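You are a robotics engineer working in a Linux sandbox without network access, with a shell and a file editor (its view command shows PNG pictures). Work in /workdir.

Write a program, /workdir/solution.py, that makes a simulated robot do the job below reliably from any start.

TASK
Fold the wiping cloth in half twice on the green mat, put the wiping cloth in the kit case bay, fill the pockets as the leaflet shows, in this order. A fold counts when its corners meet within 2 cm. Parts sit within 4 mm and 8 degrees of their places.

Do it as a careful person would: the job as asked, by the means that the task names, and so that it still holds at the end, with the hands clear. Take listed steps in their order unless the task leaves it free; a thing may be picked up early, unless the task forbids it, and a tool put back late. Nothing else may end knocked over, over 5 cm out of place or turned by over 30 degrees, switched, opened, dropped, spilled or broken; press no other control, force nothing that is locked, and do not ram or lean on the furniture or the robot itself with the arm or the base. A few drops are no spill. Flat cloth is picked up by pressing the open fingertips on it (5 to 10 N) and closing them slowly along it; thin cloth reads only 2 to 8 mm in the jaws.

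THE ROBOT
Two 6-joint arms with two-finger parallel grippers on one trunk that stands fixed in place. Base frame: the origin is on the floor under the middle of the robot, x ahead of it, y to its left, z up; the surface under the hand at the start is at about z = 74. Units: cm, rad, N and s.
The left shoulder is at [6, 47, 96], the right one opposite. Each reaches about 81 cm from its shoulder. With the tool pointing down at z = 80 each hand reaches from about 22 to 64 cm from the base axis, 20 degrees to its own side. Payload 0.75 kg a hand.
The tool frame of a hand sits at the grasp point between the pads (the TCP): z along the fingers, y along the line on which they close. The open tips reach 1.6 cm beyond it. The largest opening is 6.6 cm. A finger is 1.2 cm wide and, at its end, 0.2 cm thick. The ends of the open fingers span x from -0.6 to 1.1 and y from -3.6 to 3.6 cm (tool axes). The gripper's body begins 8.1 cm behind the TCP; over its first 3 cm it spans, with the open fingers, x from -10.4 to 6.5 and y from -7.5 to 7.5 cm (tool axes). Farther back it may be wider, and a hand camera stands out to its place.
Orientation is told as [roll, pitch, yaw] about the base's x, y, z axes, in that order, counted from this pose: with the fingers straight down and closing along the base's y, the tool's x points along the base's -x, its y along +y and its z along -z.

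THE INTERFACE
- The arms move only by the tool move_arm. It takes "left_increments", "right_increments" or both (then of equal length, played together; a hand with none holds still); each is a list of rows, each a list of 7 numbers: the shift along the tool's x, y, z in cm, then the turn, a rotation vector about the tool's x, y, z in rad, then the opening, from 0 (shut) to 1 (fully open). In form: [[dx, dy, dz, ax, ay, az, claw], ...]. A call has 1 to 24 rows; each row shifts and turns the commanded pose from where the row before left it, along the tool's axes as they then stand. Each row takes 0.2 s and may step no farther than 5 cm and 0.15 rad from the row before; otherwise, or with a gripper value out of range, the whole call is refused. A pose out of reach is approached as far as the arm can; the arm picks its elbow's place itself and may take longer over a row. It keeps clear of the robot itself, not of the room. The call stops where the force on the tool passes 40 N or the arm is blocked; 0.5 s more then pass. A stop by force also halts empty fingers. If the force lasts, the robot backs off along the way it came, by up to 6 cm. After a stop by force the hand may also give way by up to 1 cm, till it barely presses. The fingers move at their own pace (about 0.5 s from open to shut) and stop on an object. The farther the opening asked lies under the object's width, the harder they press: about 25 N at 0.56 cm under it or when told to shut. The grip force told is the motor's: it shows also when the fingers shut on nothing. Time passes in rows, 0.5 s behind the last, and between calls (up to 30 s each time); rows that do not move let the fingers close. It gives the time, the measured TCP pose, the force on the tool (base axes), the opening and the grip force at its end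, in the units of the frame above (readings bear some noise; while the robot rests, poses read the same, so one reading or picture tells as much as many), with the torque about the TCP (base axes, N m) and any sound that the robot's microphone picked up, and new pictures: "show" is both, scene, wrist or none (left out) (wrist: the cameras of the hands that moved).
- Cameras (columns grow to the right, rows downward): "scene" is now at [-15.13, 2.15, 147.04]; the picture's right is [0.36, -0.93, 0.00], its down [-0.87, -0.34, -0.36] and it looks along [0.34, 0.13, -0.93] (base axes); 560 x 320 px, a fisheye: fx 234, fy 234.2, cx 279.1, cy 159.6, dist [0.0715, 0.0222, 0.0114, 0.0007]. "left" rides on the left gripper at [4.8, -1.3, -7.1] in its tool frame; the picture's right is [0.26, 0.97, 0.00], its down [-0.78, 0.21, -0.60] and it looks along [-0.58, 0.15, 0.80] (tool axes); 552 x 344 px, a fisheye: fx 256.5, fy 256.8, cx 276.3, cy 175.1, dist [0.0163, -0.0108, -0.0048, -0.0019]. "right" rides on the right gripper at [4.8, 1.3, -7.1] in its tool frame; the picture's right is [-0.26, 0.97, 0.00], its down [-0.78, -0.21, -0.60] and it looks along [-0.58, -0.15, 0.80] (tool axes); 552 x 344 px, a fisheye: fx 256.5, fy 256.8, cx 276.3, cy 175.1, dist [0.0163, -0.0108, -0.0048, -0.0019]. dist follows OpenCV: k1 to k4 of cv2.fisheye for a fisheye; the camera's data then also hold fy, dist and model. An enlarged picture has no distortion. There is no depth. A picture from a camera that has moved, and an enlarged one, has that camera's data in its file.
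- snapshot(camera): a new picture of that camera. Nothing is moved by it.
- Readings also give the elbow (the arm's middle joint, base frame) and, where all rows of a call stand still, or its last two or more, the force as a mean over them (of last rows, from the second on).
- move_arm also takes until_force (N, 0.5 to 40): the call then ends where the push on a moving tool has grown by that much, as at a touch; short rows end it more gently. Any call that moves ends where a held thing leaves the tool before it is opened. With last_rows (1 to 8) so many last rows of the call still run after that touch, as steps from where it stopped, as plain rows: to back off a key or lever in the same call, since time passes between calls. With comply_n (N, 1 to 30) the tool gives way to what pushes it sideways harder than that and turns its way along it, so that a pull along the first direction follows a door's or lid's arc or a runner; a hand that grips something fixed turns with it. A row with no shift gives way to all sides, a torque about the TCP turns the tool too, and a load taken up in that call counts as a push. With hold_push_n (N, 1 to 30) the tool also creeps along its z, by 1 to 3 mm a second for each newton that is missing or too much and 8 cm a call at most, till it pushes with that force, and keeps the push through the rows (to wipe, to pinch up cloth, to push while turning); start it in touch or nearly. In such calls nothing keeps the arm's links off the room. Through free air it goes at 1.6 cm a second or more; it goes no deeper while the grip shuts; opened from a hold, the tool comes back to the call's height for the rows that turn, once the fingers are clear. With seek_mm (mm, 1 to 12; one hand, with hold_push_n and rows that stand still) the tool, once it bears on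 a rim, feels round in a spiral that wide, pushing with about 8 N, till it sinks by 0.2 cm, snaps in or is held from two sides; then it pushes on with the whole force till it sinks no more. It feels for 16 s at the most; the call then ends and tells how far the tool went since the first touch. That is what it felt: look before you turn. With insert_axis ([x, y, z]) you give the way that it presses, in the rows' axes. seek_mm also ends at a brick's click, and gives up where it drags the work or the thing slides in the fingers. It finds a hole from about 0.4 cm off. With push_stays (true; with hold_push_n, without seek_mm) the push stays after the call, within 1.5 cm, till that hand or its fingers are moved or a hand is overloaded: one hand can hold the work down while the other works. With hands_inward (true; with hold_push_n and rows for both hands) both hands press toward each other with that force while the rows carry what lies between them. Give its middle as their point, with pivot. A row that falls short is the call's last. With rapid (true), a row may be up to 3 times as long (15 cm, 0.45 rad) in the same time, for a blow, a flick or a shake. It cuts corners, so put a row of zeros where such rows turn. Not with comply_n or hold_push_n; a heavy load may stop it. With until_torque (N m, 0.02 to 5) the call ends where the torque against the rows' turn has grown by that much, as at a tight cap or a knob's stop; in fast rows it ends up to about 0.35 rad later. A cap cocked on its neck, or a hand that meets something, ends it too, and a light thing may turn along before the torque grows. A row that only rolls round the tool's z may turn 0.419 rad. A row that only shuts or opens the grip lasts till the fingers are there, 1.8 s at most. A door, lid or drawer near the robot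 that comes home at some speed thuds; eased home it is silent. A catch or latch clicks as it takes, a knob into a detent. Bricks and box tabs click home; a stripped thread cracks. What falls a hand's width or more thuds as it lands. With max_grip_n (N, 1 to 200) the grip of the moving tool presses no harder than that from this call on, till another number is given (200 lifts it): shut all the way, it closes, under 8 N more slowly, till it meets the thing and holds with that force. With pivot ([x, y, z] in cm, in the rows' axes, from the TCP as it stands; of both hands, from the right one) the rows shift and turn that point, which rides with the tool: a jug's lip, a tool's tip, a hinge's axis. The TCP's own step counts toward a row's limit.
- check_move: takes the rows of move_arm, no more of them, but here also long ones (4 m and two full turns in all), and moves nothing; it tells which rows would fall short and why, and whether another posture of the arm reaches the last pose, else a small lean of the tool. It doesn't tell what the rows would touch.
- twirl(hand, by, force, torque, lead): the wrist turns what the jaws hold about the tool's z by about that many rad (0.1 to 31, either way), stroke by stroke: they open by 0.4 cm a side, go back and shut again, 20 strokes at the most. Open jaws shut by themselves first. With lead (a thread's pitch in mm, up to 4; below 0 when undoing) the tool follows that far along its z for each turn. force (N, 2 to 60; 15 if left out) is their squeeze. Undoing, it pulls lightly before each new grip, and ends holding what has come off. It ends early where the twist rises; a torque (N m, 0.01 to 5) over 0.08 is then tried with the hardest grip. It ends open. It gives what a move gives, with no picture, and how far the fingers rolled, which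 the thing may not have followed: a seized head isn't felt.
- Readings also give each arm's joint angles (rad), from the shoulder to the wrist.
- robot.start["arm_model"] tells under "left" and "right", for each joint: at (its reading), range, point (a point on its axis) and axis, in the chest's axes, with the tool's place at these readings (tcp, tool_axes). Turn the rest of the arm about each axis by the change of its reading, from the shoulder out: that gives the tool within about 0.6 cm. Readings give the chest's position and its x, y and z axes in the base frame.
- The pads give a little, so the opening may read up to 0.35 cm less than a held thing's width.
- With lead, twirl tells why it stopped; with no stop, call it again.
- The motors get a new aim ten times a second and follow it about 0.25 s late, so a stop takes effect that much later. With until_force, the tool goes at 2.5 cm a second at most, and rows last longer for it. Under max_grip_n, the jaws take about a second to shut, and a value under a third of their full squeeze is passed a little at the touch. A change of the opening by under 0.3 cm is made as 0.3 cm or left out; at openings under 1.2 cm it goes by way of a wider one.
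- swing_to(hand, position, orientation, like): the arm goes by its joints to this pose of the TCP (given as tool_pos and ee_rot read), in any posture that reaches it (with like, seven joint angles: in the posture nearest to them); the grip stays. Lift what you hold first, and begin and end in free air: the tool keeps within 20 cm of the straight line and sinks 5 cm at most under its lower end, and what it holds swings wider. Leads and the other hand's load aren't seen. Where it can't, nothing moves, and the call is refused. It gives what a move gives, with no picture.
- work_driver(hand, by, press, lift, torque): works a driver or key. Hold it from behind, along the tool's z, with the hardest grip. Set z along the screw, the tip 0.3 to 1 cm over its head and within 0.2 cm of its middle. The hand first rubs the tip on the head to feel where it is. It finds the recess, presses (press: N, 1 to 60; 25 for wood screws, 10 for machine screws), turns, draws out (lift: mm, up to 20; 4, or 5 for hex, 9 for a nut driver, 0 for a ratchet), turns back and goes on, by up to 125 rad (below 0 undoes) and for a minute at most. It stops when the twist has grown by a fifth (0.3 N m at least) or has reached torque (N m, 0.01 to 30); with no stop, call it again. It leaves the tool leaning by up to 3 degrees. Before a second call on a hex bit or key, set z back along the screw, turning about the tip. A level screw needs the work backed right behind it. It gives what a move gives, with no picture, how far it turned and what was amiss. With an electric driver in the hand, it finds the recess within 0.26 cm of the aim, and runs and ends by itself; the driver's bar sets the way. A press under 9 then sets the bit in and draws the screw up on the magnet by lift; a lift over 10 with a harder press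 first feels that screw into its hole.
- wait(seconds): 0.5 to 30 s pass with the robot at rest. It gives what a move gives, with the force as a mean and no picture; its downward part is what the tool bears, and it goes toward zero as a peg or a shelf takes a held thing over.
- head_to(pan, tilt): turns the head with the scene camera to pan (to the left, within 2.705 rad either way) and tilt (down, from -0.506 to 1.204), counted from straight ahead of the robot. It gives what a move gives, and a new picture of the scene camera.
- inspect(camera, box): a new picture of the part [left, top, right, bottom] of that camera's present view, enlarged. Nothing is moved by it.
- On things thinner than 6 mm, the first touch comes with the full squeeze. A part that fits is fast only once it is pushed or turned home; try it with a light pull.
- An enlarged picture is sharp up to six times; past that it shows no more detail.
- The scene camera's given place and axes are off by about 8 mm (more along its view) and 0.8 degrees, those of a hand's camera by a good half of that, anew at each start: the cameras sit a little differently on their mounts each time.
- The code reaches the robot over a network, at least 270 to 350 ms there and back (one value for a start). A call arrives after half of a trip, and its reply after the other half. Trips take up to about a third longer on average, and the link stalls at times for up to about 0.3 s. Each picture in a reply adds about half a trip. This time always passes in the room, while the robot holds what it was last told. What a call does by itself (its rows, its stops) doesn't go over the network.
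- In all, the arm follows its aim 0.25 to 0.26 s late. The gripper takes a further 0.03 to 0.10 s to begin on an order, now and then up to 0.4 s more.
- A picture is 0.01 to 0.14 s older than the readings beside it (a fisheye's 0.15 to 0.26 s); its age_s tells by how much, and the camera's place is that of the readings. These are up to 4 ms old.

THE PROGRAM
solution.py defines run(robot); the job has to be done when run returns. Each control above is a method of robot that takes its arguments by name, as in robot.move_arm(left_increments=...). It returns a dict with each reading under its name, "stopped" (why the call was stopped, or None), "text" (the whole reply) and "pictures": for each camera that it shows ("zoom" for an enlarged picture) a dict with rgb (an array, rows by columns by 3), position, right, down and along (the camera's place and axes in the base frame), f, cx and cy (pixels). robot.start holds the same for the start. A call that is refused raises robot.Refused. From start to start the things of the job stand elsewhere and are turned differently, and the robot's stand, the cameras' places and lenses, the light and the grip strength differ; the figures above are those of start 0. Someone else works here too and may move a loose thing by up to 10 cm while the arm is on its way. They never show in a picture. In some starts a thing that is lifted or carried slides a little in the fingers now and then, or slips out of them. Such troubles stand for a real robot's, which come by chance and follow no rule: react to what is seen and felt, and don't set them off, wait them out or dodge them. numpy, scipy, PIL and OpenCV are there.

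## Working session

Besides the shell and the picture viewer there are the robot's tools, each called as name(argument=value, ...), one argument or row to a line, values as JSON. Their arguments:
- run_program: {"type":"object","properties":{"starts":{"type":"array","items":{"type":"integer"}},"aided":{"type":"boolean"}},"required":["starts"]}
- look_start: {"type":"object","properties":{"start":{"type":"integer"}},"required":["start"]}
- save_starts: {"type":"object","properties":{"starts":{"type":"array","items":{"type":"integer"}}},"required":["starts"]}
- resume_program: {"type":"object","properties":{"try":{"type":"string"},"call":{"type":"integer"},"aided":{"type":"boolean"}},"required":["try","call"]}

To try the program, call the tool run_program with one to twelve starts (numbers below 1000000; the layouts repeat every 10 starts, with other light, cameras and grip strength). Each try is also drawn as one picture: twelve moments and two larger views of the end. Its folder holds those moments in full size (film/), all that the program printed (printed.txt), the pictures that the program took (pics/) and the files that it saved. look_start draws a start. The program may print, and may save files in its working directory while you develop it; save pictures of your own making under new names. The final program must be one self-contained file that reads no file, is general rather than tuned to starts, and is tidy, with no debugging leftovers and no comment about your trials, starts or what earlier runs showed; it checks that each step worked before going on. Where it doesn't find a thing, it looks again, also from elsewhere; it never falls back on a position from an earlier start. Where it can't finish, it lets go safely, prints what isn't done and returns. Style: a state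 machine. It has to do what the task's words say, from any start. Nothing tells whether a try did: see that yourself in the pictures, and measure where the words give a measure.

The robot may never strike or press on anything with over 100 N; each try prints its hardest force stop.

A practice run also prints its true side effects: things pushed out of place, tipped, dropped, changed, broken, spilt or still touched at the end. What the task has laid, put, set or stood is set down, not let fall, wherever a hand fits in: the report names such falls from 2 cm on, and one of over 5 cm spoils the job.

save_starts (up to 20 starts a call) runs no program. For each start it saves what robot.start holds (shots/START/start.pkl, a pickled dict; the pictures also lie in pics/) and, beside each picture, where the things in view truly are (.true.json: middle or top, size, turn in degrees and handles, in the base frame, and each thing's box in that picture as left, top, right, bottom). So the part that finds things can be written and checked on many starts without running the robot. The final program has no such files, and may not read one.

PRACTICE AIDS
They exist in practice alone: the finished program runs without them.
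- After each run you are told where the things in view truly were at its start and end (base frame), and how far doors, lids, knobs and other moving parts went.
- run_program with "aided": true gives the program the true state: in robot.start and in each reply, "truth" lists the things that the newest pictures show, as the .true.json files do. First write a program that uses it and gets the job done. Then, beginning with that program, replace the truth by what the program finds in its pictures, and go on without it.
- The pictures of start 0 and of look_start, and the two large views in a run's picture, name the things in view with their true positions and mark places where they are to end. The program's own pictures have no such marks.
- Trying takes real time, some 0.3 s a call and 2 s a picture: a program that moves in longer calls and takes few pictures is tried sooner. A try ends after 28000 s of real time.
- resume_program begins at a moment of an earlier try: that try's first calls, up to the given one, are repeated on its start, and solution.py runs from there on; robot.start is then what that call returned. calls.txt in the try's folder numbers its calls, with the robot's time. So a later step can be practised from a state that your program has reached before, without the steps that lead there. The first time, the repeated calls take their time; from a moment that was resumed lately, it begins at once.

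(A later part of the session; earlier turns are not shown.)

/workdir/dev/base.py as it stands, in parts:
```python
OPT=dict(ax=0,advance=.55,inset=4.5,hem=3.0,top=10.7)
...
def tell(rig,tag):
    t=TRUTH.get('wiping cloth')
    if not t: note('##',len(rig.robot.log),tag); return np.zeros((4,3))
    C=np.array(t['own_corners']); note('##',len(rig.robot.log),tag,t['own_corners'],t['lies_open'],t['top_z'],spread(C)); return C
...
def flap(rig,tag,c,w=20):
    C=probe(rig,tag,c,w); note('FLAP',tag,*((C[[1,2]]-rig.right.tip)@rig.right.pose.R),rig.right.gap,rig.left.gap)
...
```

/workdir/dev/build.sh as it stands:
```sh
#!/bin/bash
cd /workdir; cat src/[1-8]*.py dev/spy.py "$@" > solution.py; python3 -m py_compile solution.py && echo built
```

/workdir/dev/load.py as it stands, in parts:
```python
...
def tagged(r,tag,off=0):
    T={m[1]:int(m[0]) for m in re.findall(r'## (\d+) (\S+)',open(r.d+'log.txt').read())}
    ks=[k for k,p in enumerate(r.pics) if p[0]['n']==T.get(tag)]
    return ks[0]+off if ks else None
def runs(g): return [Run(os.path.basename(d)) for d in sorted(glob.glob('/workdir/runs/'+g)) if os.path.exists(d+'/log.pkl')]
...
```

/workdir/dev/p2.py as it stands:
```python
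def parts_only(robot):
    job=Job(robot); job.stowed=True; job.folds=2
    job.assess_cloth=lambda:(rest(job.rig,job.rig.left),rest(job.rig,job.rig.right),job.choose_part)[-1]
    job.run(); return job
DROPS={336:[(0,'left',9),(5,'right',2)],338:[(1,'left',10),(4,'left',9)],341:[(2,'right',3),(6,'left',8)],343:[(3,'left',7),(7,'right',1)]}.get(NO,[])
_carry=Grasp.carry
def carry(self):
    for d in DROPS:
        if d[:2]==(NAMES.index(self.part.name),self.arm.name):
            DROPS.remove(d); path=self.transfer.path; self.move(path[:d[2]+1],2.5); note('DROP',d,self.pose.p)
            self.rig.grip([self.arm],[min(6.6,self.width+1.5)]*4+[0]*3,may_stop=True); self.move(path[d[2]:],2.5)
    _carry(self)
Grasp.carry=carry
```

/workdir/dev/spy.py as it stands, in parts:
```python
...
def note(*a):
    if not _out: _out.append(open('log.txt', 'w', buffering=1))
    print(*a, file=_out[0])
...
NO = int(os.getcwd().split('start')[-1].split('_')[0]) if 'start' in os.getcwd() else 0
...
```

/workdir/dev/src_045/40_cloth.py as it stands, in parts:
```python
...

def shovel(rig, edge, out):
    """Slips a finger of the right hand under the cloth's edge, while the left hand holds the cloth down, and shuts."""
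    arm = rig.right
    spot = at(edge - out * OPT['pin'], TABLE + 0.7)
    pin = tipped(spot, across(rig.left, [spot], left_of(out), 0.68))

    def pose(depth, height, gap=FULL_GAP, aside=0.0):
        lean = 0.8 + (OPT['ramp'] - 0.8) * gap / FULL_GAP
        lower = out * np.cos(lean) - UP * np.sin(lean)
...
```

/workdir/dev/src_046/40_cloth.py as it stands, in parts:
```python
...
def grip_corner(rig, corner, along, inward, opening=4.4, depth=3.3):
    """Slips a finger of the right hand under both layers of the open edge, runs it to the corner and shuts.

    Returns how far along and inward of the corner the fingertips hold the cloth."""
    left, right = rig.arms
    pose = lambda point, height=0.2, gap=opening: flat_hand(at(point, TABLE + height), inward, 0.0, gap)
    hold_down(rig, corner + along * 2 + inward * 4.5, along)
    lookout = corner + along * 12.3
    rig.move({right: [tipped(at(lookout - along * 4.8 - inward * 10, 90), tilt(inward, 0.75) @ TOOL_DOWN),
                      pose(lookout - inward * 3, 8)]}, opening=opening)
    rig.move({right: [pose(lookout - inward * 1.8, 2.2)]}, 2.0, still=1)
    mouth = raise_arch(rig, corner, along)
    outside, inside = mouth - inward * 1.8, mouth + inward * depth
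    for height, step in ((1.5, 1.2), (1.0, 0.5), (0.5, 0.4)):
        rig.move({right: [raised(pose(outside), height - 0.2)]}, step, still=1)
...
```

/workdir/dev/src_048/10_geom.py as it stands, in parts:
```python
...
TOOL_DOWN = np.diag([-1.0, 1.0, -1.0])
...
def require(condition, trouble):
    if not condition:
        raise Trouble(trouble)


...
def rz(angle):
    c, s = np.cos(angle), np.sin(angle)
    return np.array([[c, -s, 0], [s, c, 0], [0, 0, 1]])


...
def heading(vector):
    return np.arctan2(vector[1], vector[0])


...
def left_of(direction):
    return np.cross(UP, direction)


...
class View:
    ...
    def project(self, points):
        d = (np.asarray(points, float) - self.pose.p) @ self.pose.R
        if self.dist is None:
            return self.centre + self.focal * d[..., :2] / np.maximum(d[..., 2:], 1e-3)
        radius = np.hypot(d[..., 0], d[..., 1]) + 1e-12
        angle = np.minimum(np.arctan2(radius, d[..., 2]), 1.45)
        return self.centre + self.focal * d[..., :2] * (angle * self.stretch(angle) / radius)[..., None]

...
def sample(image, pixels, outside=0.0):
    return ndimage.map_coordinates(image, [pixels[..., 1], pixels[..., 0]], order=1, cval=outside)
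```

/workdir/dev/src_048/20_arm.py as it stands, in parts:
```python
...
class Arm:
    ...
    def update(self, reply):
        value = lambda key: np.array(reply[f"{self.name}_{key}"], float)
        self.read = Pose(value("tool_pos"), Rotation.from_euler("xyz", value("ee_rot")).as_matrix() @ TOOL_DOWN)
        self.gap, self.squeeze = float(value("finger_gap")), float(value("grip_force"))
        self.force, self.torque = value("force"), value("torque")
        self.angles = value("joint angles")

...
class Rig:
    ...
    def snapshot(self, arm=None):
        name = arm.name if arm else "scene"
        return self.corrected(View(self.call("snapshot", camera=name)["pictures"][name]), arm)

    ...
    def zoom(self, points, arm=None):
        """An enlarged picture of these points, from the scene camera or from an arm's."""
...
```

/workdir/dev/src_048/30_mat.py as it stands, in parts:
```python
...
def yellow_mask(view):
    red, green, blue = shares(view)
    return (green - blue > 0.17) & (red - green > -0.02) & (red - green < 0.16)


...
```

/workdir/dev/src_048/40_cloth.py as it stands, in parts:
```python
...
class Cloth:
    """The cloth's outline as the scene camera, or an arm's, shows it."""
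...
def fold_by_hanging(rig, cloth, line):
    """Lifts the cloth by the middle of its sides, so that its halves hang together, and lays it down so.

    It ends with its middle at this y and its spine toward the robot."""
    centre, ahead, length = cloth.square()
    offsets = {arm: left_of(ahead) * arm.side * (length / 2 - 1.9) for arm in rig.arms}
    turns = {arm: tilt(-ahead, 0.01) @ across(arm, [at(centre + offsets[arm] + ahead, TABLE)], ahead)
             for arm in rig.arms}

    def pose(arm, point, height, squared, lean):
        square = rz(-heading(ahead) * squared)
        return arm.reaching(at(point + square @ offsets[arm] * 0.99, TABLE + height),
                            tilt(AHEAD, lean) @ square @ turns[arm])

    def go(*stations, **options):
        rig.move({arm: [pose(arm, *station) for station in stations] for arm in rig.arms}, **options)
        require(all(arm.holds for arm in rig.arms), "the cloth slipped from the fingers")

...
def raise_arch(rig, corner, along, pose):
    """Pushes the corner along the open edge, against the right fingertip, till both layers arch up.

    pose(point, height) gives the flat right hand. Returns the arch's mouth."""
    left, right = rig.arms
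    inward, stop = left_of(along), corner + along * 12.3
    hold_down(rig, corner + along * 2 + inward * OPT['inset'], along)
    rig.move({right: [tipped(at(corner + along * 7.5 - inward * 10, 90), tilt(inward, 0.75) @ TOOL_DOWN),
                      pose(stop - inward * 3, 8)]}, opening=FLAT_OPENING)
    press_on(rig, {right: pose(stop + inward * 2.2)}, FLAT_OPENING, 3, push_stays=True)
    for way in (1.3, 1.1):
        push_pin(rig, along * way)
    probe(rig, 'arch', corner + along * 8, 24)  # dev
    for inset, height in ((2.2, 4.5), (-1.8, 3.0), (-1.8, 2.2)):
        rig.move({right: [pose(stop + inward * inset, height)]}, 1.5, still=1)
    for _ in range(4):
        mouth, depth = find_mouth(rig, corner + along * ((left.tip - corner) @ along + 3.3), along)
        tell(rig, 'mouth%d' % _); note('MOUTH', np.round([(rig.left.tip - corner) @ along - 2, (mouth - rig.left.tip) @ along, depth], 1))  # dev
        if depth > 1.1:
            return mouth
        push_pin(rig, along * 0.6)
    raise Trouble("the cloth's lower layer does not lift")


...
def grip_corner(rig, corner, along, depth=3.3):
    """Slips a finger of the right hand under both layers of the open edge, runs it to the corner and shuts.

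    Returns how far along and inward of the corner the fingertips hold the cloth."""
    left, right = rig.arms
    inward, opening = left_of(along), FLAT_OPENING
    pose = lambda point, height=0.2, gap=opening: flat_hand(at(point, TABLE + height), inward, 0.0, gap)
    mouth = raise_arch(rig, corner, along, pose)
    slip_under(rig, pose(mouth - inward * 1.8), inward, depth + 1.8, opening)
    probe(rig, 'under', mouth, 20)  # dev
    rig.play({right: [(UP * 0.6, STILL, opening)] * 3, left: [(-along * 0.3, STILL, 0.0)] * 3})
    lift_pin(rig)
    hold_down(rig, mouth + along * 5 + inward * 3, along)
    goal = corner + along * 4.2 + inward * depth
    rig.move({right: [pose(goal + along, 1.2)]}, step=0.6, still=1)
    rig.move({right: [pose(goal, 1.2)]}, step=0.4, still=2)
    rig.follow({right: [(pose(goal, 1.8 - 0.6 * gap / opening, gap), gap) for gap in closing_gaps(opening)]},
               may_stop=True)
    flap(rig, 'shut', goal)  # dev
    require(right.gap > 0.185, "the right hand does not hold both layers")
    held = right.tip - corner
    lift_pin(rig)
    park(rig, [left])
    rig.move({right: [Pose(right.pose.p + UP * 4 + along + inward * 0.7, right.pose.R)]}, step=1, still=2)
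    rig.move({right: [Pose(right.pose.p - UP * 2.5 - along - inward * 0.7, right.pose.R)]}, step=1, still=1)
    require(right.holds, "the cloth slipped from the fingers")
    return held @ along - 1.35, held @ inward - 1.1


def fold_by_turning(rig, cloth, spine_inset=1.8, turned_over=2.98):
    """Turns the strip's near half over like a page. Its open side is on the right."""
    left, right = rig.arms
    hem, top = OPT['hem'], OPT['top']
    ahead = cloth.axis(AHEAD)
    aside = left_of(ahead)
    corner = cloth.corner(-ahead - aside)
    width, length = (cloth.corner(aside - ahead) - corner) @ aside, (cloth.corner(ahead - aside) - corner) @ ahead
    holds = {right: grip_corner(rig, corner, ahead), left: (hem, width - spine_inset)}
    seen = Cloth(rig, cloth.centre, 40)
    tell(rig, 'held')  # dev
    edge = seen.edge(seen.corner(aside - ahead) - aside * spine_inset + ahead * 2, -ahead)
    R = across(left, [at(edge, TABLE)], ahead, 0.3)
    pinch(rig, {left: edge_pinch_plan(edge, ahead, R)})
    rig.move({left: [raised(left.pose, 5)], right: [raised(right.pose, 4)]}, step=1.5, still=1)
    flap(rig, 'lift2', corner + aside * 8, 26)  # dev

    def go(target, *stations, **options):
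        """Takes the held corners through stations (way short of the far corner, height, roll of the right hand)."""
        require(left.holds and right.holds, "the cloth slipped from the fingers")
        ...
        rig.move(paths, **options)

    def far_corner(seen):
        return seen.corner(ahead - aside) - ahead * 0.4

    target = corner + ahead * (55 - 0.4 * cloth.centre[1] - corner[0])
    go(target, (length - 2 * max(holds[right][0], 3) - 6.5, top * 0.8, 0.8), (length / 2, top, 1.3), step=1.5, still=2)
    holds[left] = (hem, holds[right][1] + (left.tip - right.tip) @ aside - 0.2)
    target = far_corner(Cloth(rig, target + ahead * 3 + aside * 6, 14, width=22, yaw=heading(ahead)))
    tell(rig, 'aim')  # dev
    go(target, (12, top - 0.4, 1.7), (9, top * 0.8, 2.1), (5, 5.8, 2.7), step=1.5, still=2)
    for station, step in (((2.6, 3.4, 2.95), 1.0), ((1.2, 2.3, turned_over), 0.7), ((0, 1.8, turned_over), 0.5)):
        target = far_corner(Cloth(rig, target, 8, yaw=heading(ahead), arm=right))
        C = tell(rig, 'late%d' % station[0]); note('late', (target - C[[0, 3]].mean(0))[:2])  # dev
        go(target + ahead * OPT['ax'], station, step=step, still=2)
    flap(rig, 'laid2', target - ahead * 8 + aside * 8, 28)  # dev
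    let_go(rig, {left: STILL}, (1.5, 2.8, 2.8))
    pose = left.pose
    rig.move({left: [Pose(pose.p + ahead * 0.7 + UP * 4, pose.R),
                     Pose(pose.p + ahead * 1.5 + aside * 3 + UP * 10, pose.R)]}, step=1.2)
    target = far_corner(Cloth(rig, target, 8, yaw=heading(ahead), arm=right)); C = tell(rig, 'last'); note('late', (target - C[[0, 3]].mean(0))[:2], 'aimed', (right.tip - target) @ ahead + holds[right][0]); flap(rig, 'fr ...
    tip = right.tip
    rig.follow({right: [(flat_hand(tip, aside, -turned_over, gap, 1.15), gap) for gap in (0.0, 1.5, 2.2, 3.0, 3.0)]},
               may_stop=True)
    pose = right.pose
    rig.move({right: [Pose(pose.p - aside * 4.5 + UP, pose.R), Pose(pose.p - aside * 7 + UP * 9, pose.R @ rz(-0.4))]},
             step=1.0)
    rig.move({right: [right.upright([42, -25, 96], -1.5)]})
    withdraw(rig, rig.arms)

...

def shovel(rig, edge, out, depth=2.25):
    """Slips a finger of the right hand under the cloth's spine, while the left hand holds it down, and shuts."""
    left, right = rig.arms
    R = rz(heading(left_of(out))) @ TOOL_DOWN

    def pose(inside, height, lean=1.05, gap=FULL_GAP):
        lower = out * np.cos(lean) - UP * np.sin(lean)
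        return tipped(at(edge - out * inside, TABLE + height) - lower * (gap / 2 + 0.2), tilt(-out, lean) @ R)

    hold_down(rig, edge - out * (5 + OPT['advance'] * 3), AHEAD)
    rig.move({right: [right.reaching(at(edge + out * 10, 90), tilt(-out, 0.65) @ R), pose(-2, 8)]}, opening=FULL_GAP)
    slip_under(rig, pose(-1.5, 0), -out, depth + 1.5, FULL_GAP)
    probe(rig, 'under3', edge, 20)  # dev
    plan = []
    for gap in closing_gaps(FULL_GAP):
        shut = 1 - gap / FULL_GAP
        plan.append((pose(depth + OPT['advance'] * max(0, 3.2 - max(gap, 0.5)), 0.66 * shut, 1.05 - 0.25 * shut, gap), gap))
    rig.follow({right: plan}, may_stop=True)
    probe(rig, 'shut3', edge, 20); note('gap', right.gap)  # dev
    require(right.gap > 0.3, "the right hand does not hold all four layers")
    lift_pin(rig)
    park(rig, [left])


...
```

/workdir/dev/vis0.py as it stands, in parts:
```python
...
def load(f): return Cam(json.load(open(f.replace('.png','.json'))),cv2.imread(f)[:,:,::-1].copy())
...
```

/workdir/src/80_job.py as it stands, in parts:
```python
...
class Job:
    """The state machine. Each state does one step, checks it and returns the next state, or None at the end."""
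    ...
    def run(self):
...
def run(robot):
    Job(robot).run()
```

View /workdir/view/a.png

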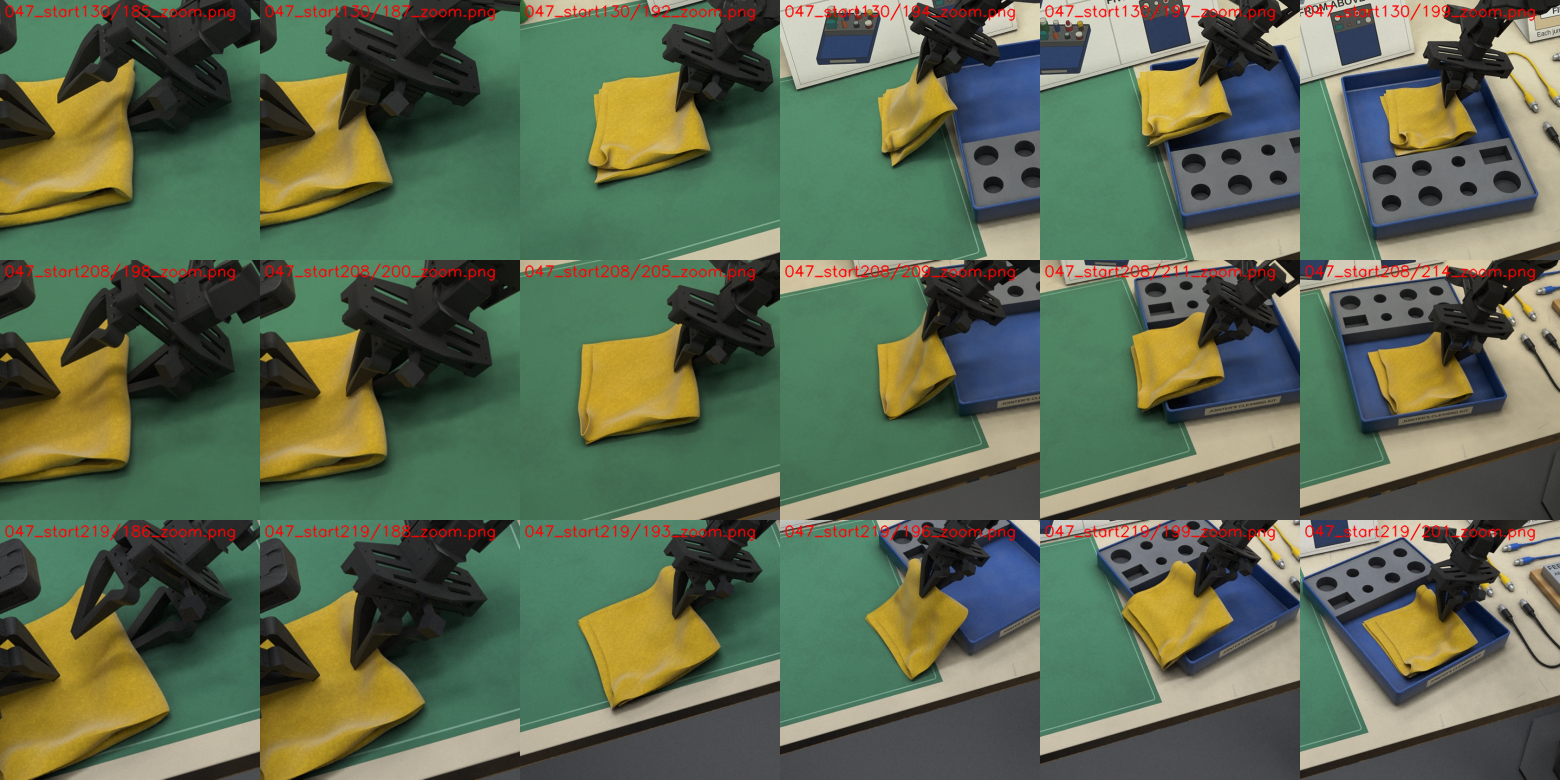

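```bash
cd /workdir; cp -r src dev/src_049pre; python3 - <<'E'
p='src/40_cloth.py'; s=open(p).read()
def rep(a,b):
    global s
    assert s.count(a)==1,(a,s.count(a)); s=s.replace(a,b)
rep("""    offsets = {arm: left_of(ahead) * arm.side * (length / 2 - 1.9) for arm in rig.arms}
""","""    offsets = {arm: left_of(ahead) * arm.side * (length / 2 - 1.9) + ahead * OPT[arm.name] for arm in rig.arms}
""")
rep("inward * OPT['inset']","inward * 4.5")
rep('''    """Slips a finger of the right hand under both layers of the open edge, runs it to the corner and shuts.

    Returns how far along and inward of the corner the fingertips hold the cloth."""
''','''    """Slips a finger of the right hand under both layers of the open edge, runs it to the corner and shuts."""
''')
rep("""    held = right.tip - corner
""","")
rep("""    return held @ along - 1.35, held @ inward - 1.1

""",'''

def held_corner(rig):
    """How far short of the place for the held corner, and how far inward of it, the right fingertips must let go."""
    arm = rig.right
    beside, behind = (each.ravel() for each in np.meshgrid(np.arange(0.5, 7, 0.05), np.arange(-0.5, 6.5, 0.05)))
    points = arm.tip + np.c_[beside, np.full_like(beside, -0.5), -behind] @ arm.pose.R.T
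    view = rig.zoom(points)
    cloth = sample(ndimage.binary_opening(yellow_mask(view), iterations=2).astype(np.float32), view.project(points))
    best = np.argmax((beside + behind) * (cloth > 0.5))
    require(1 < beside[best] < 6.5 and 1 < behind[best] < 6, "the right hand does not hold the cloth by its corner")
    return beside[best] - 0.45, 0.9 * behind[best] + 0.45


def far_corner(rig, near, ahead):
    """The strip's far corner under the right hand: its end by that hand's camera, its side by the scene camera."""
    aside, yaw = left_of(ahead), heading(ahead)
    corner = Cloth(rig, near, 9, yaw=yaw, arm=rig.right).corner(ahead - aside)
    side = Cloth(rig, near - ahead * 7, 5, width=11, yaw=yaw).corner(-aside)
    return corner + aside * ((side - corner) @ aside)

''')
rep("def fold_by_turning(rig, cloth, spine_inset=1.8, turned_over=2.98):","def fold_by_turning(rig, cloth, spine_inset=1.8, top=10.7, turned_over=2.98):")
rep("    hem, top = OPT['hem'], OPT['top']\n","    hem = OPT['hem']\n")
rep("""    holds = {right: grip_corner(rig, corner, ahead), left: (hem, width - spine_inset)}
""","""    grip_corner(rig, corner, ahead)
    holds = {right: held_corner(rig), left: (hem, width - spine_inset)}
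    note('holds', holds[right])  # dev
""")
rep("""    def far_corner(seen):
        return seen.corner(ahead - aside) - ahead * 0.4

""","")
rep("""    target = far_corner(Cloth(rig, target + ahead * 3 + aside * 6, 14, width=22, yaw=heading(ahead)))
""","""    target = Cloth(rig, target + ahead * 3 + aside * 6, 14, width=22, yaw=heading(ahead)).corner(ahead - aside)
""")
rep("""    for station, step in (((2.6, 3.4, 2.95), 1.0), ((1.2, 2.3, turned_over), 0.7), ((0, 1.8, turned_over), 0.5)):
        target = far_corner(Cloth(rig, target, 8, yaw=heading(ahead), arm=right))
        C = tell(rig, 'late%d' % station[0]); note('late', (target - C[[0, 3]].mean(0))[:2])  # dev
        go(target + ahead * OPT['ax'], station, step=step, still=2)
""","""    for back, height, step in ((1.6, 4.4, 1.0), (-0.2, 3.4, 0.6), (0, 1.8, 0.5)):
        target = far_corner(rig, target, ahead)
        C = tell(rig, 'late%d' % (height - 2)); note('late', (target - C[[0, 3]].mean(0))[:2], 'aimed', ((right.tip - target) @ rz(heading(ahead)))[:2] + np.array(holds[right]) * [1, -1])  # dev
        go(target, (back, height, turned_over), step=step, still=3)
""")
rep("""    target = far_corner(Cloth(rig, target, 8, yaw=heading(ahead), arm=right)); C = tell(rig, 'last'); note('late', (target - C[[0, 3]].mean(0))[:2], 'aimed', (right.tip - target) @ ahead + holds[right][0]); flap(rig, 'free2', target - ahead * 4 + aside * 4, 16); rig.snapshot(right)  # dev
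""","""    target = far_corner(rig, target, ahead); C = tell(rig, 'last'); note('late', (target - C[[0, 3]].mean(0))[:2], 'aimed', ((right.tip - target) @ rz(heading(ahead)))[:2] + np.array(holds[right]) * [1, -1]); flap(rig, 'free2', target - ahead * 4 + aside * 4, 16)  # dev
""")
rep("def shovel(rig, edge, out, depth=2.25):","def shovel(rig, edge, out):")
rep("""    R = rz(heading(left_of(out))) @ TOOL_DOWN

    def pose(inside""","""    R, depth = rz(heading(left_of(out))) @ TOOL_DOWN, OPT['depth']

    def pose(inside""")
rep("edge - out * (5 + OPT['advance'] * 3)","edge - out * (depth + 4.4)")
rep("depth + OPT['advance'] * max(0, 3.2 - max(gap, 0.5))","depth + 0.55 * max(0, 3.2 - max(gap, 0.5))")
open(p,'w').write(s)
E
sed -i '1s/.*/OPT=dict(left=.3,right=.3,depth=2.25,hem=3.7)/' dev/base.py
cat > dev/c1.py <<'E'
def main(robot):
    v=NO//10%12
    l,r=[(.3,.3),(.8,.3),(1.1,.1)][v%3]
    OPT.update(left=l,right=r,depth=[2.25,3.2][v%2]); note('VAR',OPT)
    Job(robot).run()
E
sed -i '1s/.*/DROPS={382:[(0,"left",9),(5,"right",2)],448:[(1,"left",10),(4,"left",9)]}.get(NO,[])/' dev/p2.py
cat dev/k.py dev/kp.py dev/dry.py
```

```text
exec(open('/workdir/dev/dry.py').read())
Cloth0=Cloth; O=dict(OPT); F0={k:G[k] for k in('fold_by_hanging','slide_strip','fold_by_turning','twist','draw_into_bay')}
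def fake(centre,l,w,yaw=0):
    c=Cloth0.__new__(Cloth0); c.points=level_grid(at(centre,0),yaw,l,w,.2).reshape(-1,3); c.centre=at(centre,0); c.length,c.width,c.yaw,c.area=max(l,w),min(l,w),yaw,l*w; return c
for no in range(10):
  T=world(no)
  for v in map(int,sys.argv[1:]):
    rig,bad=dry(no); G['NO']=no+10*v; G['OPT'].update(O); G['TRUTH'].update(T); C=np.array(T['wiping cloth']['own_corners'])
    S={'c':fake(C.mean(0),32.3,32.3,heading(C[2]-C[1]))}
    G['calibrate']=lambda r:at(T['green mat']['top'],74); G['Cloth']=lambda *a,**k:S['c']; G['find_mouth']=lambda r,e,a:(e,2.)
    def fc(rig,K): K.pose=Pose(at(T['kit case']['centre'],74),rz(np.radians(T['kit case']['yaw'])))
    G['find_case']=fc
    def wrapf(k,f):
        def g(rig,*a): F0[k](rig,*a); S['c']=f(*a)
        G[k]=g
    wrapf('fold_by_hanging',lambda c,y:fake([40.8,y],16,32)); wrapf('slide_strip',lambda c,s,g:fake(g,32,16))
    def ft(rig,c):
        F0['fold_by_turning'].__globals__['Cloth']=lambda r,p,span,**k:c if span==40 else fake([55-.4*c.centre[1]-8,c.centre[1]],16,16)
        F0['fold_by_turning'](rig,c); G['Cloth']=lambda *a,**k:S['c']; S['c']=fake([55-.4*c.centre[1]-8,c.centre[1]],16,16)
    G['fold_by_turning']=ft
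    wrapf('twist',lambda arm,c,g,a,*h:fake(g,16,16,a)); wrapf('draw_into_bay',lambda c,b:fake(b.centre,16,16,heading(b.entry)))
    try: G['main'](rig.F())
    except Exception: print(no,v,traceback.format_exc()[-400:])
    show(G['NO'],bad)
exec(open('/workdir/dev/dry.py').read())
import time
exec(open('/workdir/dev/p2.py').read(),G)
mode=sys.argv[1]
for no in map(int,sys.argv[2:]):
    T=world(no%10); rig,bad=dry(no); t0=time.time(); rs=np.random.RandomState(no); log=[]; G['TRUTH'].clear()
    G['calibrate']=lambda r:at(T['green mat']['top'],74)
    def fc(rig,K): K.pose=Pose(at(T['kit case']['centre'],74),rz(np.radians(T['kit case']['yaw'])))
    G['find_case']=fc; G['fit_case']=lambda *a:1.
    class M:
        def __init__(s,*a): pass
        def search(s,*a): return 1.,None
    G['Matcher']=M
    def survey(job):
        if mode!='up' and len(job.case.empty)==8: job.case.empty=job.case.parts[no//10%8:]
        if mode!='up' and job.case.parts[no//10%8] not in job.case.empty: job.case.empty=[]
        for p in job.case.empty:
            if p.pose is None:
                p.pose=Pose(at(T[p.name]['centre'],74),rz(np.radians(T[p.name]['yaw'])))
                k=NAMES.index(p.name)
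                if mode=='lie' and k==no//10%8: p.pose=laid(p,p.pose.p,rs.uniform(0,6.28))
                if mode=='mat': p.pose=laid(p,[rs.uniform(28,58),rs.uniform(-14,22),0],rs.uniform(0,6.28)) if k==no//10%8 else p.pose
        return list(job.case.empty) if mode=='up' else job.case.empty[:1]
    G['Job'].survey=survey
    def si(rig,arm,part): si.p=part
    G['sight']=si; G['pose_in_hand']=lambda v,t,p,h:h
    def nt(*a):
        if a[0]=='STATE' and a[1] in('stage_part','seat_part'): log.append(a[1][:2]+str(NAMES.index(a[3])))
        if a[0] in('TROUBLE','   noplan'): log.append(str(a[1])[:6]+'!')
    G['note']=nt
    play0=rig.play
    def play(rows,may_stop=False,**o):
        if 'hold_push_n' in o and o['hold_push_n']>2: rows={rig.right:[(-UP*.8*(rig.right.tip[2]>75.2+si.p.hold+.4),STILL,0.)]}
        r=play0(rows,**o)
        for a in rows:
            if a.opening==0: a.gap=si.p.width(unit(at(si.p.pose.R.T@a.pose.R[:,1],0))) if not hasattr(a,'w') else a.w; a.w=a.gap
            elif hasattr(a,'w'): del a.w
        return r
    rig.play=play
    try: G['parts_only'](rig.F())
    except Exception: print(no,traceback.format_exc()[-700:])
    print(no,*log,'%.0fs'%(time.time()-t0),len(rig.F.log)); mode=='up' and show(no,bad)
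"kinematic dry run of solution.py with a fake robot and a fake cloth"
import pickle,sys,os,json,glob,traceback,numpy as np
os.makedirs('/tmp/dry',exist_ok=True); os.chdir('/tmp/dry')
G={}; exec(open('/workdir/solution.py').read(),G); globals().update(G)
LIM=np.array([[-3.05,3.05],[-1.8,1.22],[.04,3.1],[-3.05,3.05],[-1.83,2.19],[-3.05,3.05]])
def margin(a,g):
    q=a.inverse(g); return min((q-LIM[:,0]).min(),(LIM[:,1]-q).min(),(q[4]-.2),(60.3-norm(g.p-g.R[:,2]*a.HAND-a.shoulder))/10)
def world(no):
    T={}
    for f in sorted(glob.glob(f'/workdir/shots/{no}/pics/*.true.json')):
        d=json.load(open(f)); T.update({t['name']:t for t in (d if isinstance(d,list) else d['things'])})
    return T
Rig0=Rig
def dry(no):
    st=pickle.load(open('/workdir/shots/%d/start.pkl'%(no%10),'rb'))
    class F:
        start=st; log=[]
        class Refused(Exception): pass
    rig=Rig0(F()); rig.F=F; bad=[]
    def play(rows,**o):
        for a,rs in rows.items():
            p,R=a.read
            for s,w,g in rs:
                q0=a.inverse(Pose(p,R)); p,R=p+s,turn(w)@R; m=margin(a,Pose(p,R))
                who=[f.name for f in traceback.extract_stack()[-6:-1]]
                if m<.02 or norm(s)>4.9 or norm(w)>.149 or g>6.6 or abs(a.inverse(Pose(p,R))-q0).max()>1: bad.append((a.name,len(F.log),who[-4:],p.round(0).tolist(),a.inverse(Pose(p,R)).round(1).tolist(),round(norm(s),1),round(norm(w),2)))
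            a.read=Pose(p,R); a.aim=R; a.opening=g; a.gap=max(g,.4)
        F.log.append(1); return True
    rig.play=play; rig.zoom=rig.snapshot=lambda *a:rig.right.whole; rig.aim_head=lambda *a:None; G['Rig']=lambda r:rig; G['note']=lambda *a:None; G['keep']=lambda *a,**k:None
    return rig,bad
def show(no,bad):
    seen=set()
    for b in bad:
        if (b[0],b[1]//4) not in seen: print(no,b); seen.add((b[0],b[1]//4))
```

```bash
cd /workdir; dev/build.sh dev/base.py dev/p2.py dev/c1.py; sed -i "s/G\['find_case'\]=fc$/G['find_case']=fc; G['held_corner']=lambda r:(2.95,3.2); G['Job'].choose_part=None/" dev/k.py; python3 dev/k.py 0 1 2>&1 | cut -c1-220 | tail -30
```

```text
Traceback (most recent call last):
  File "/workdir/dev/k.py", line 1, in <module>
    exec(open('/workdir/dev/dry.py').read())
    ~~~~^^^^^^^^^^^^^^^^^^^^^^^^^^^^^^^^^^^^
  File "<string>", line 4, in <module>
  File "<string>", line 2142
    job=Job(robot); job.stowed=True; job.folds=2
IndentationError: unexpected indentSorry: IndentationError: unexpected indent (solution.py, line 2142)
```

```bash
cd /workdir; (timeout 550 python3 dev/kp.py up 0 3 4 9 2>&1 | cut -c1-200 | tail -14) & (timeout 550 python3 dev/kp.py lie 11 42 75 2>&1 | cut -c1-200 | tail; timeout 250 python3 dev/kp.py mat 5 26 2>&1 | cut -c1-200 | tail) ; wait
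cat > dev/t_fc.py <<'E'
exec(open('/workdir/dev/load.py').read())
for r in runs('047*'):
    T={m[1]:int(m[0]) for m in re.findall(r'## (\d+) (\S+)',open(r.d+'log.txt').read())}
    e=[e for e in r.log[:T['held']] if 'left_tool_pos' in e['r']][-1]
    for x in r.rig.arms: x.update(e['r'])
    v=r.view(tagged(r,'held')); r.rig.zoom=lambda *a:v; print(r.d[-4:-1],np.round(held_corner(r.rig),2),end='; ')
E
python3 dev/t_fc.py
```

```text
Traceback (most recent call last):
  File "/workdir/dev/kp.py", line 1, in <module>
    exec(open('/workdir/dev/dry.py').read())
    ~~~~^^^^^^^^^^^^^^^^^^^^^^^^^^^^^^^^^^^^
  File "<string>", line 4, in <module>
  File "<string>", line 2142
    job=Job(robot); job.stowed=True; job.folds=2
IndentationError: unexpected indent
Traceback (most recent call last):
  File "/workdir/dev/kp.py", line 1, in <module>
    exec(open('/workdir/dev/dry.py').read())
    ~~~~^^^^^^^^^^^^^^^^^^^^^^^^^^^^^^^^^^^^
  File "<string>", line 4, in <module>
  File "<string>", line 2142
    job=Job(robot); job.stowed=True; job.folds=2
IndentationError: unexpected indent
Traceback (most recent call last):
  File "/workdir/dev/kp.py", line 1, in <module>
    exec(open('/workdir/dev/dry.py').read())
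    ~~~~^^^^^^^^^^^^^^^^^^^^^^^^^^^^^^^^^^^^
  File "<string>", line 4, in <module>
  File "<string>", line 2142
    job=Job(robot); job.stowed=True; job.folds=2
IndentationError: unexpected indent
125 [2.75 3.74]; 130 [2.3  3.87]; 142 [2.6  3.42]; 153 [3.65 2.88]; 164 [2.15 3.74]; 175 [2.8  2.84]; 186 [2.1  3.46]; 197 [4.65 2.79]; 208 [3.1  3.24]; 219 [3.4  2.92]; 220 [2.85 3.06]; 231 [3.2  3.74]; 
```

```bash
cd /workdir; sed -i '1s/.*/def parts_only(robot):/; s/^DROPS={336.*/DROPS={382:[(0,"left",9),(5,"right",2)],448:[(1,"left",10),(4,"left",9)]}.get(NO,[])/' dev/p2.py; cat dev/p2.py | head -6; dev/build.sh dev/base.py dev/p2.py dev/c1.py; wc -l src/*.py; python3 dev/k.py 0 1 2>&1 | cut -c1-220 | tail -30
```

```text
def parts_only(robot):
    job=Job(robot); job.stowed=True; job.folds=2
    job.assess_cloth=lambda:(rest(job.rig,job.rig.left),rest(job.rig,job.rig.right),job.choose_part)[-1]
    job.run(); return job
DROPS={382:[(0,"left",9),(5,"right",2)],448:[(1,"left",10),(4,"left",9)]}.get(NO,[])
_carry=Grasp.carry
built
  145 src/10_geom.py
  217 src/20_arm.py
  164 src/30_mat.py
  460 src/40_cloth.py
  344 src/50_parts.py
  137 src/60_grips.py
  330 src/70_moves.py
  272 src/80_job.py
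 2069 total
Not done: seat the air duster can; seat the swab tube; seat the solvent bottle; seat the grease stick; seat the wipes box; seat the ferrule cleaner; seat the eye loupe; seat the dust cap pot
Not done: seat the air duster can; seat the swab tube; seat the solvent bottle; seat the grease stick; seat the wipes box; seat the ferrule cleaner; seat the eye loupe; seat the dust cap pot
Not done: seat the air duster can; seat the swab tube; seat the solvent bottle; seat the grease stick; seat the wipes box; seat the ferrule cleaner; seat the eye loupe; seat the dust cap pot
Not done: seat the air duster can; seat the swab tube; seat the solvent bottle; seat the grease stick; seat the wipes box; seat the ferrule cleaner; seat the eye loupe; seat the dust cap pot
Not done: seat the air duster can; seat the swab tube; seat the solvent bottle; seat the grease stick; seat the wipes box; seat the ferrule cleaner; seat the eye loupe; seat the dust cap pot
Not done: seat the air duster can; seat the swab tube; seat the solvent bottle; seat the grease stick; seat the wipes box; seat the ferrule cleaner; seat the eye loupe; seat the dust cap pot
Not done: seat the air duster can; seat the swab tube; seat the solvent bottle; seat the grease stick; seat the wipes box; seat the ferrule cleaner; seat the eye loupe; seat the dust cap pot
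Not done: seat the air duster can; seat the swab tube; seat the solvent bottle; seat the grease stick; seat the wipes box; seat the ferrule cleaner; seat the eye loupe; seat the dust cap pot
Not done: seat the air duster can; seat the swab tube; seat the solvent bottle; seat the grease stick; seat the wipes box; seat the ferrule cleaner; seat the eye loupe; seat the dust cap pot
Not done: seat the air duster can; seat the swab tube; seat the solvent bottle; seat the grease stick; seat the wipes box; seat the ferrule cleaner; seat the eye loupe; seat the dust cap pot
Not done: seat the air duster can; seat the swab tube; seat the solvent bottle; seat the grease stick; seat the wipes box; seat the ferrule cleaner; seat the eye loupe; seat the dust cap pot
Not done: seat the air duster can; seat the swab tube; seat the solvent bottle; seat the grease stick; seat the wipes box; seat the ferrule cleaner; seat the eye loupe; seat the dust cap pot
Not done: seat the air duster can; seat the swab tube; seat the solvent bottle; seat the grease stick; seat the wipes box; seat the ferrule cleaner; seat the eye loupe; seat the dust cap pot
Not done: seat the air duster can; seat the swab tube; seat the solvent bottle; seat the grease stick; seat the wipes box; seat the ferrule cleaner; seat the eye loupe; seat the dust cap pot
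Not done: seat the air duster can; seat the swab tube; seat the solvent bottle; seat the grease stick; seat the wipes box; seat the ferrule cleaner; seat the eye loupe; seat the dust cap pot
Not done: seat the air duster can; seat the swab tube; seat the solvent bottle; seat the grease stick; seat the wipes box; seat the ferrule cleaner; seat the eye loupe; seat the dust cap pot
Not done: seat the air duster can; seat the swab tube; seat the solvent bottle; seat the grease stick; seat the wipes box; seat the ferrule cleaner; seat the eye loupe; seat the dust cap pot
Not done: seat the air duster can; seat the swab tube; seat the solvent bottle; seat the grease stick; seat the wipes box; seat the ferrule cleaner; seat the eye loupe; seat the dust cap pot
Not done: seat the air duster can; seat the swab tube; seat the solvent bottle; seat the grease stick; seat the wipes box; seat the ferrule cleaner; seat the eye loupe; seat the dust cap pot
Not done: seat the air duster can; seat the swab tube; seat the solvent bottle; seat the grease stick; seat the wipes box; seat the ferrule cleaner; seat the eye loupe; seat the dust cap pot
```

```bash
cd /workdir; (timeout 550 python3 dev/kp.py up 0 3 4 9 2>&1 | cut -c1-200 | tail -14) & (timeout 300 python3 dev/kp.py lie 11 42 75 2>&1 | cut -c1-200 | tail; timeout 250 python3 dev/kp.py mat 5 26 2>&1 | cut -c1-200 | tail) ; wait
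```

```text
  File "/workdir/dev/kp.py", line 40, in <module>
    try: G['parts_only'](rig.F())
         ~~~~~~~~~~~~~~~^^^^^^^^^
  File "<string>", line 4, in parts_only
  File "<string>", line 1822, in run
  File "<string>", line 2038, in stage_part
  File "<string>", line 12, in carry
  File "<string>", line 2152, in carry
  File "<string>", line 2152, in carry
  File "<string>", line 2152, in carry
  [Previous line repeated 992 more times]
RecursionError: maximum recursion depth exceeded

9 st0 0s 8
  File "<string>", line 1822, in run
  File "<string>", line 2038, in stage_part
  File "<string>", line 12, in carry
  File "<string>", line 2152, in carry
  File "<string>", line 2152, in carry
  File "<string>", line 2152, in carry
  [Previous line repeated 992 more times]
RecursionError: maximum recursion depth exceeded

75 st7 1s 8
  File "<string>", line 1822, in run
  File "<string>", line 2038, in stage_part
  File "<string>", line 12, in carry
  File "<string>", line 2152, in carry
  File "<string>", line 2152, in carry
  File "<string>", line 2152, in carry
  [Previous line repeated 992 more times]
RecursionError: maximum recursion depth exceeded

26 st2 1s 8
```

```bash
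cd /workdir; sed -i "/p2.py/d" dev/kp.py; (timeout 550 python3 dev/kp.py up 0 3 4 9 2>&1 | grep -v '^Not done\|^The job' | cut -c1-200 | tail -14) & (timeout 300 python3 dev/kp.py lie 11 42 75 2>&1 | grep -v '^Not done\|^The job'| cut -c1-200 | tail; timeout 250 python3 dev/kp.py mat 5 26 2>&1 | grep -v '^Not done\|^The job'| cut -c1-200 | tail) ; wait
```

```text
11 st1 se1 1s 38
42 st4 st4 se4 1s 53
75 st7 st7 se7 3s 53
5 st0 st0 se0 2s 53
26 st2 se2 2s 38
0 st0 se0 st1 se1 st2 se2 st3 se3 st4 se4 st5 se5 st6 se6 st7 se7 6s 283
3 st0 se0 st1 se1 st2 se2 st3 se3 st4 se4 st5 se5 st6 se6 st7 se7 6s 283
4 st0 se0 st1 se1 st2 se2 st3 se3 st4 se4 st5 se5 st6 se6 st7 se7 6s 283
9 st0 se0 st1 se1 st2 se2 st3 se3 st4 se4 st5 se5 st6 se6 st7 se7 7s 283
```

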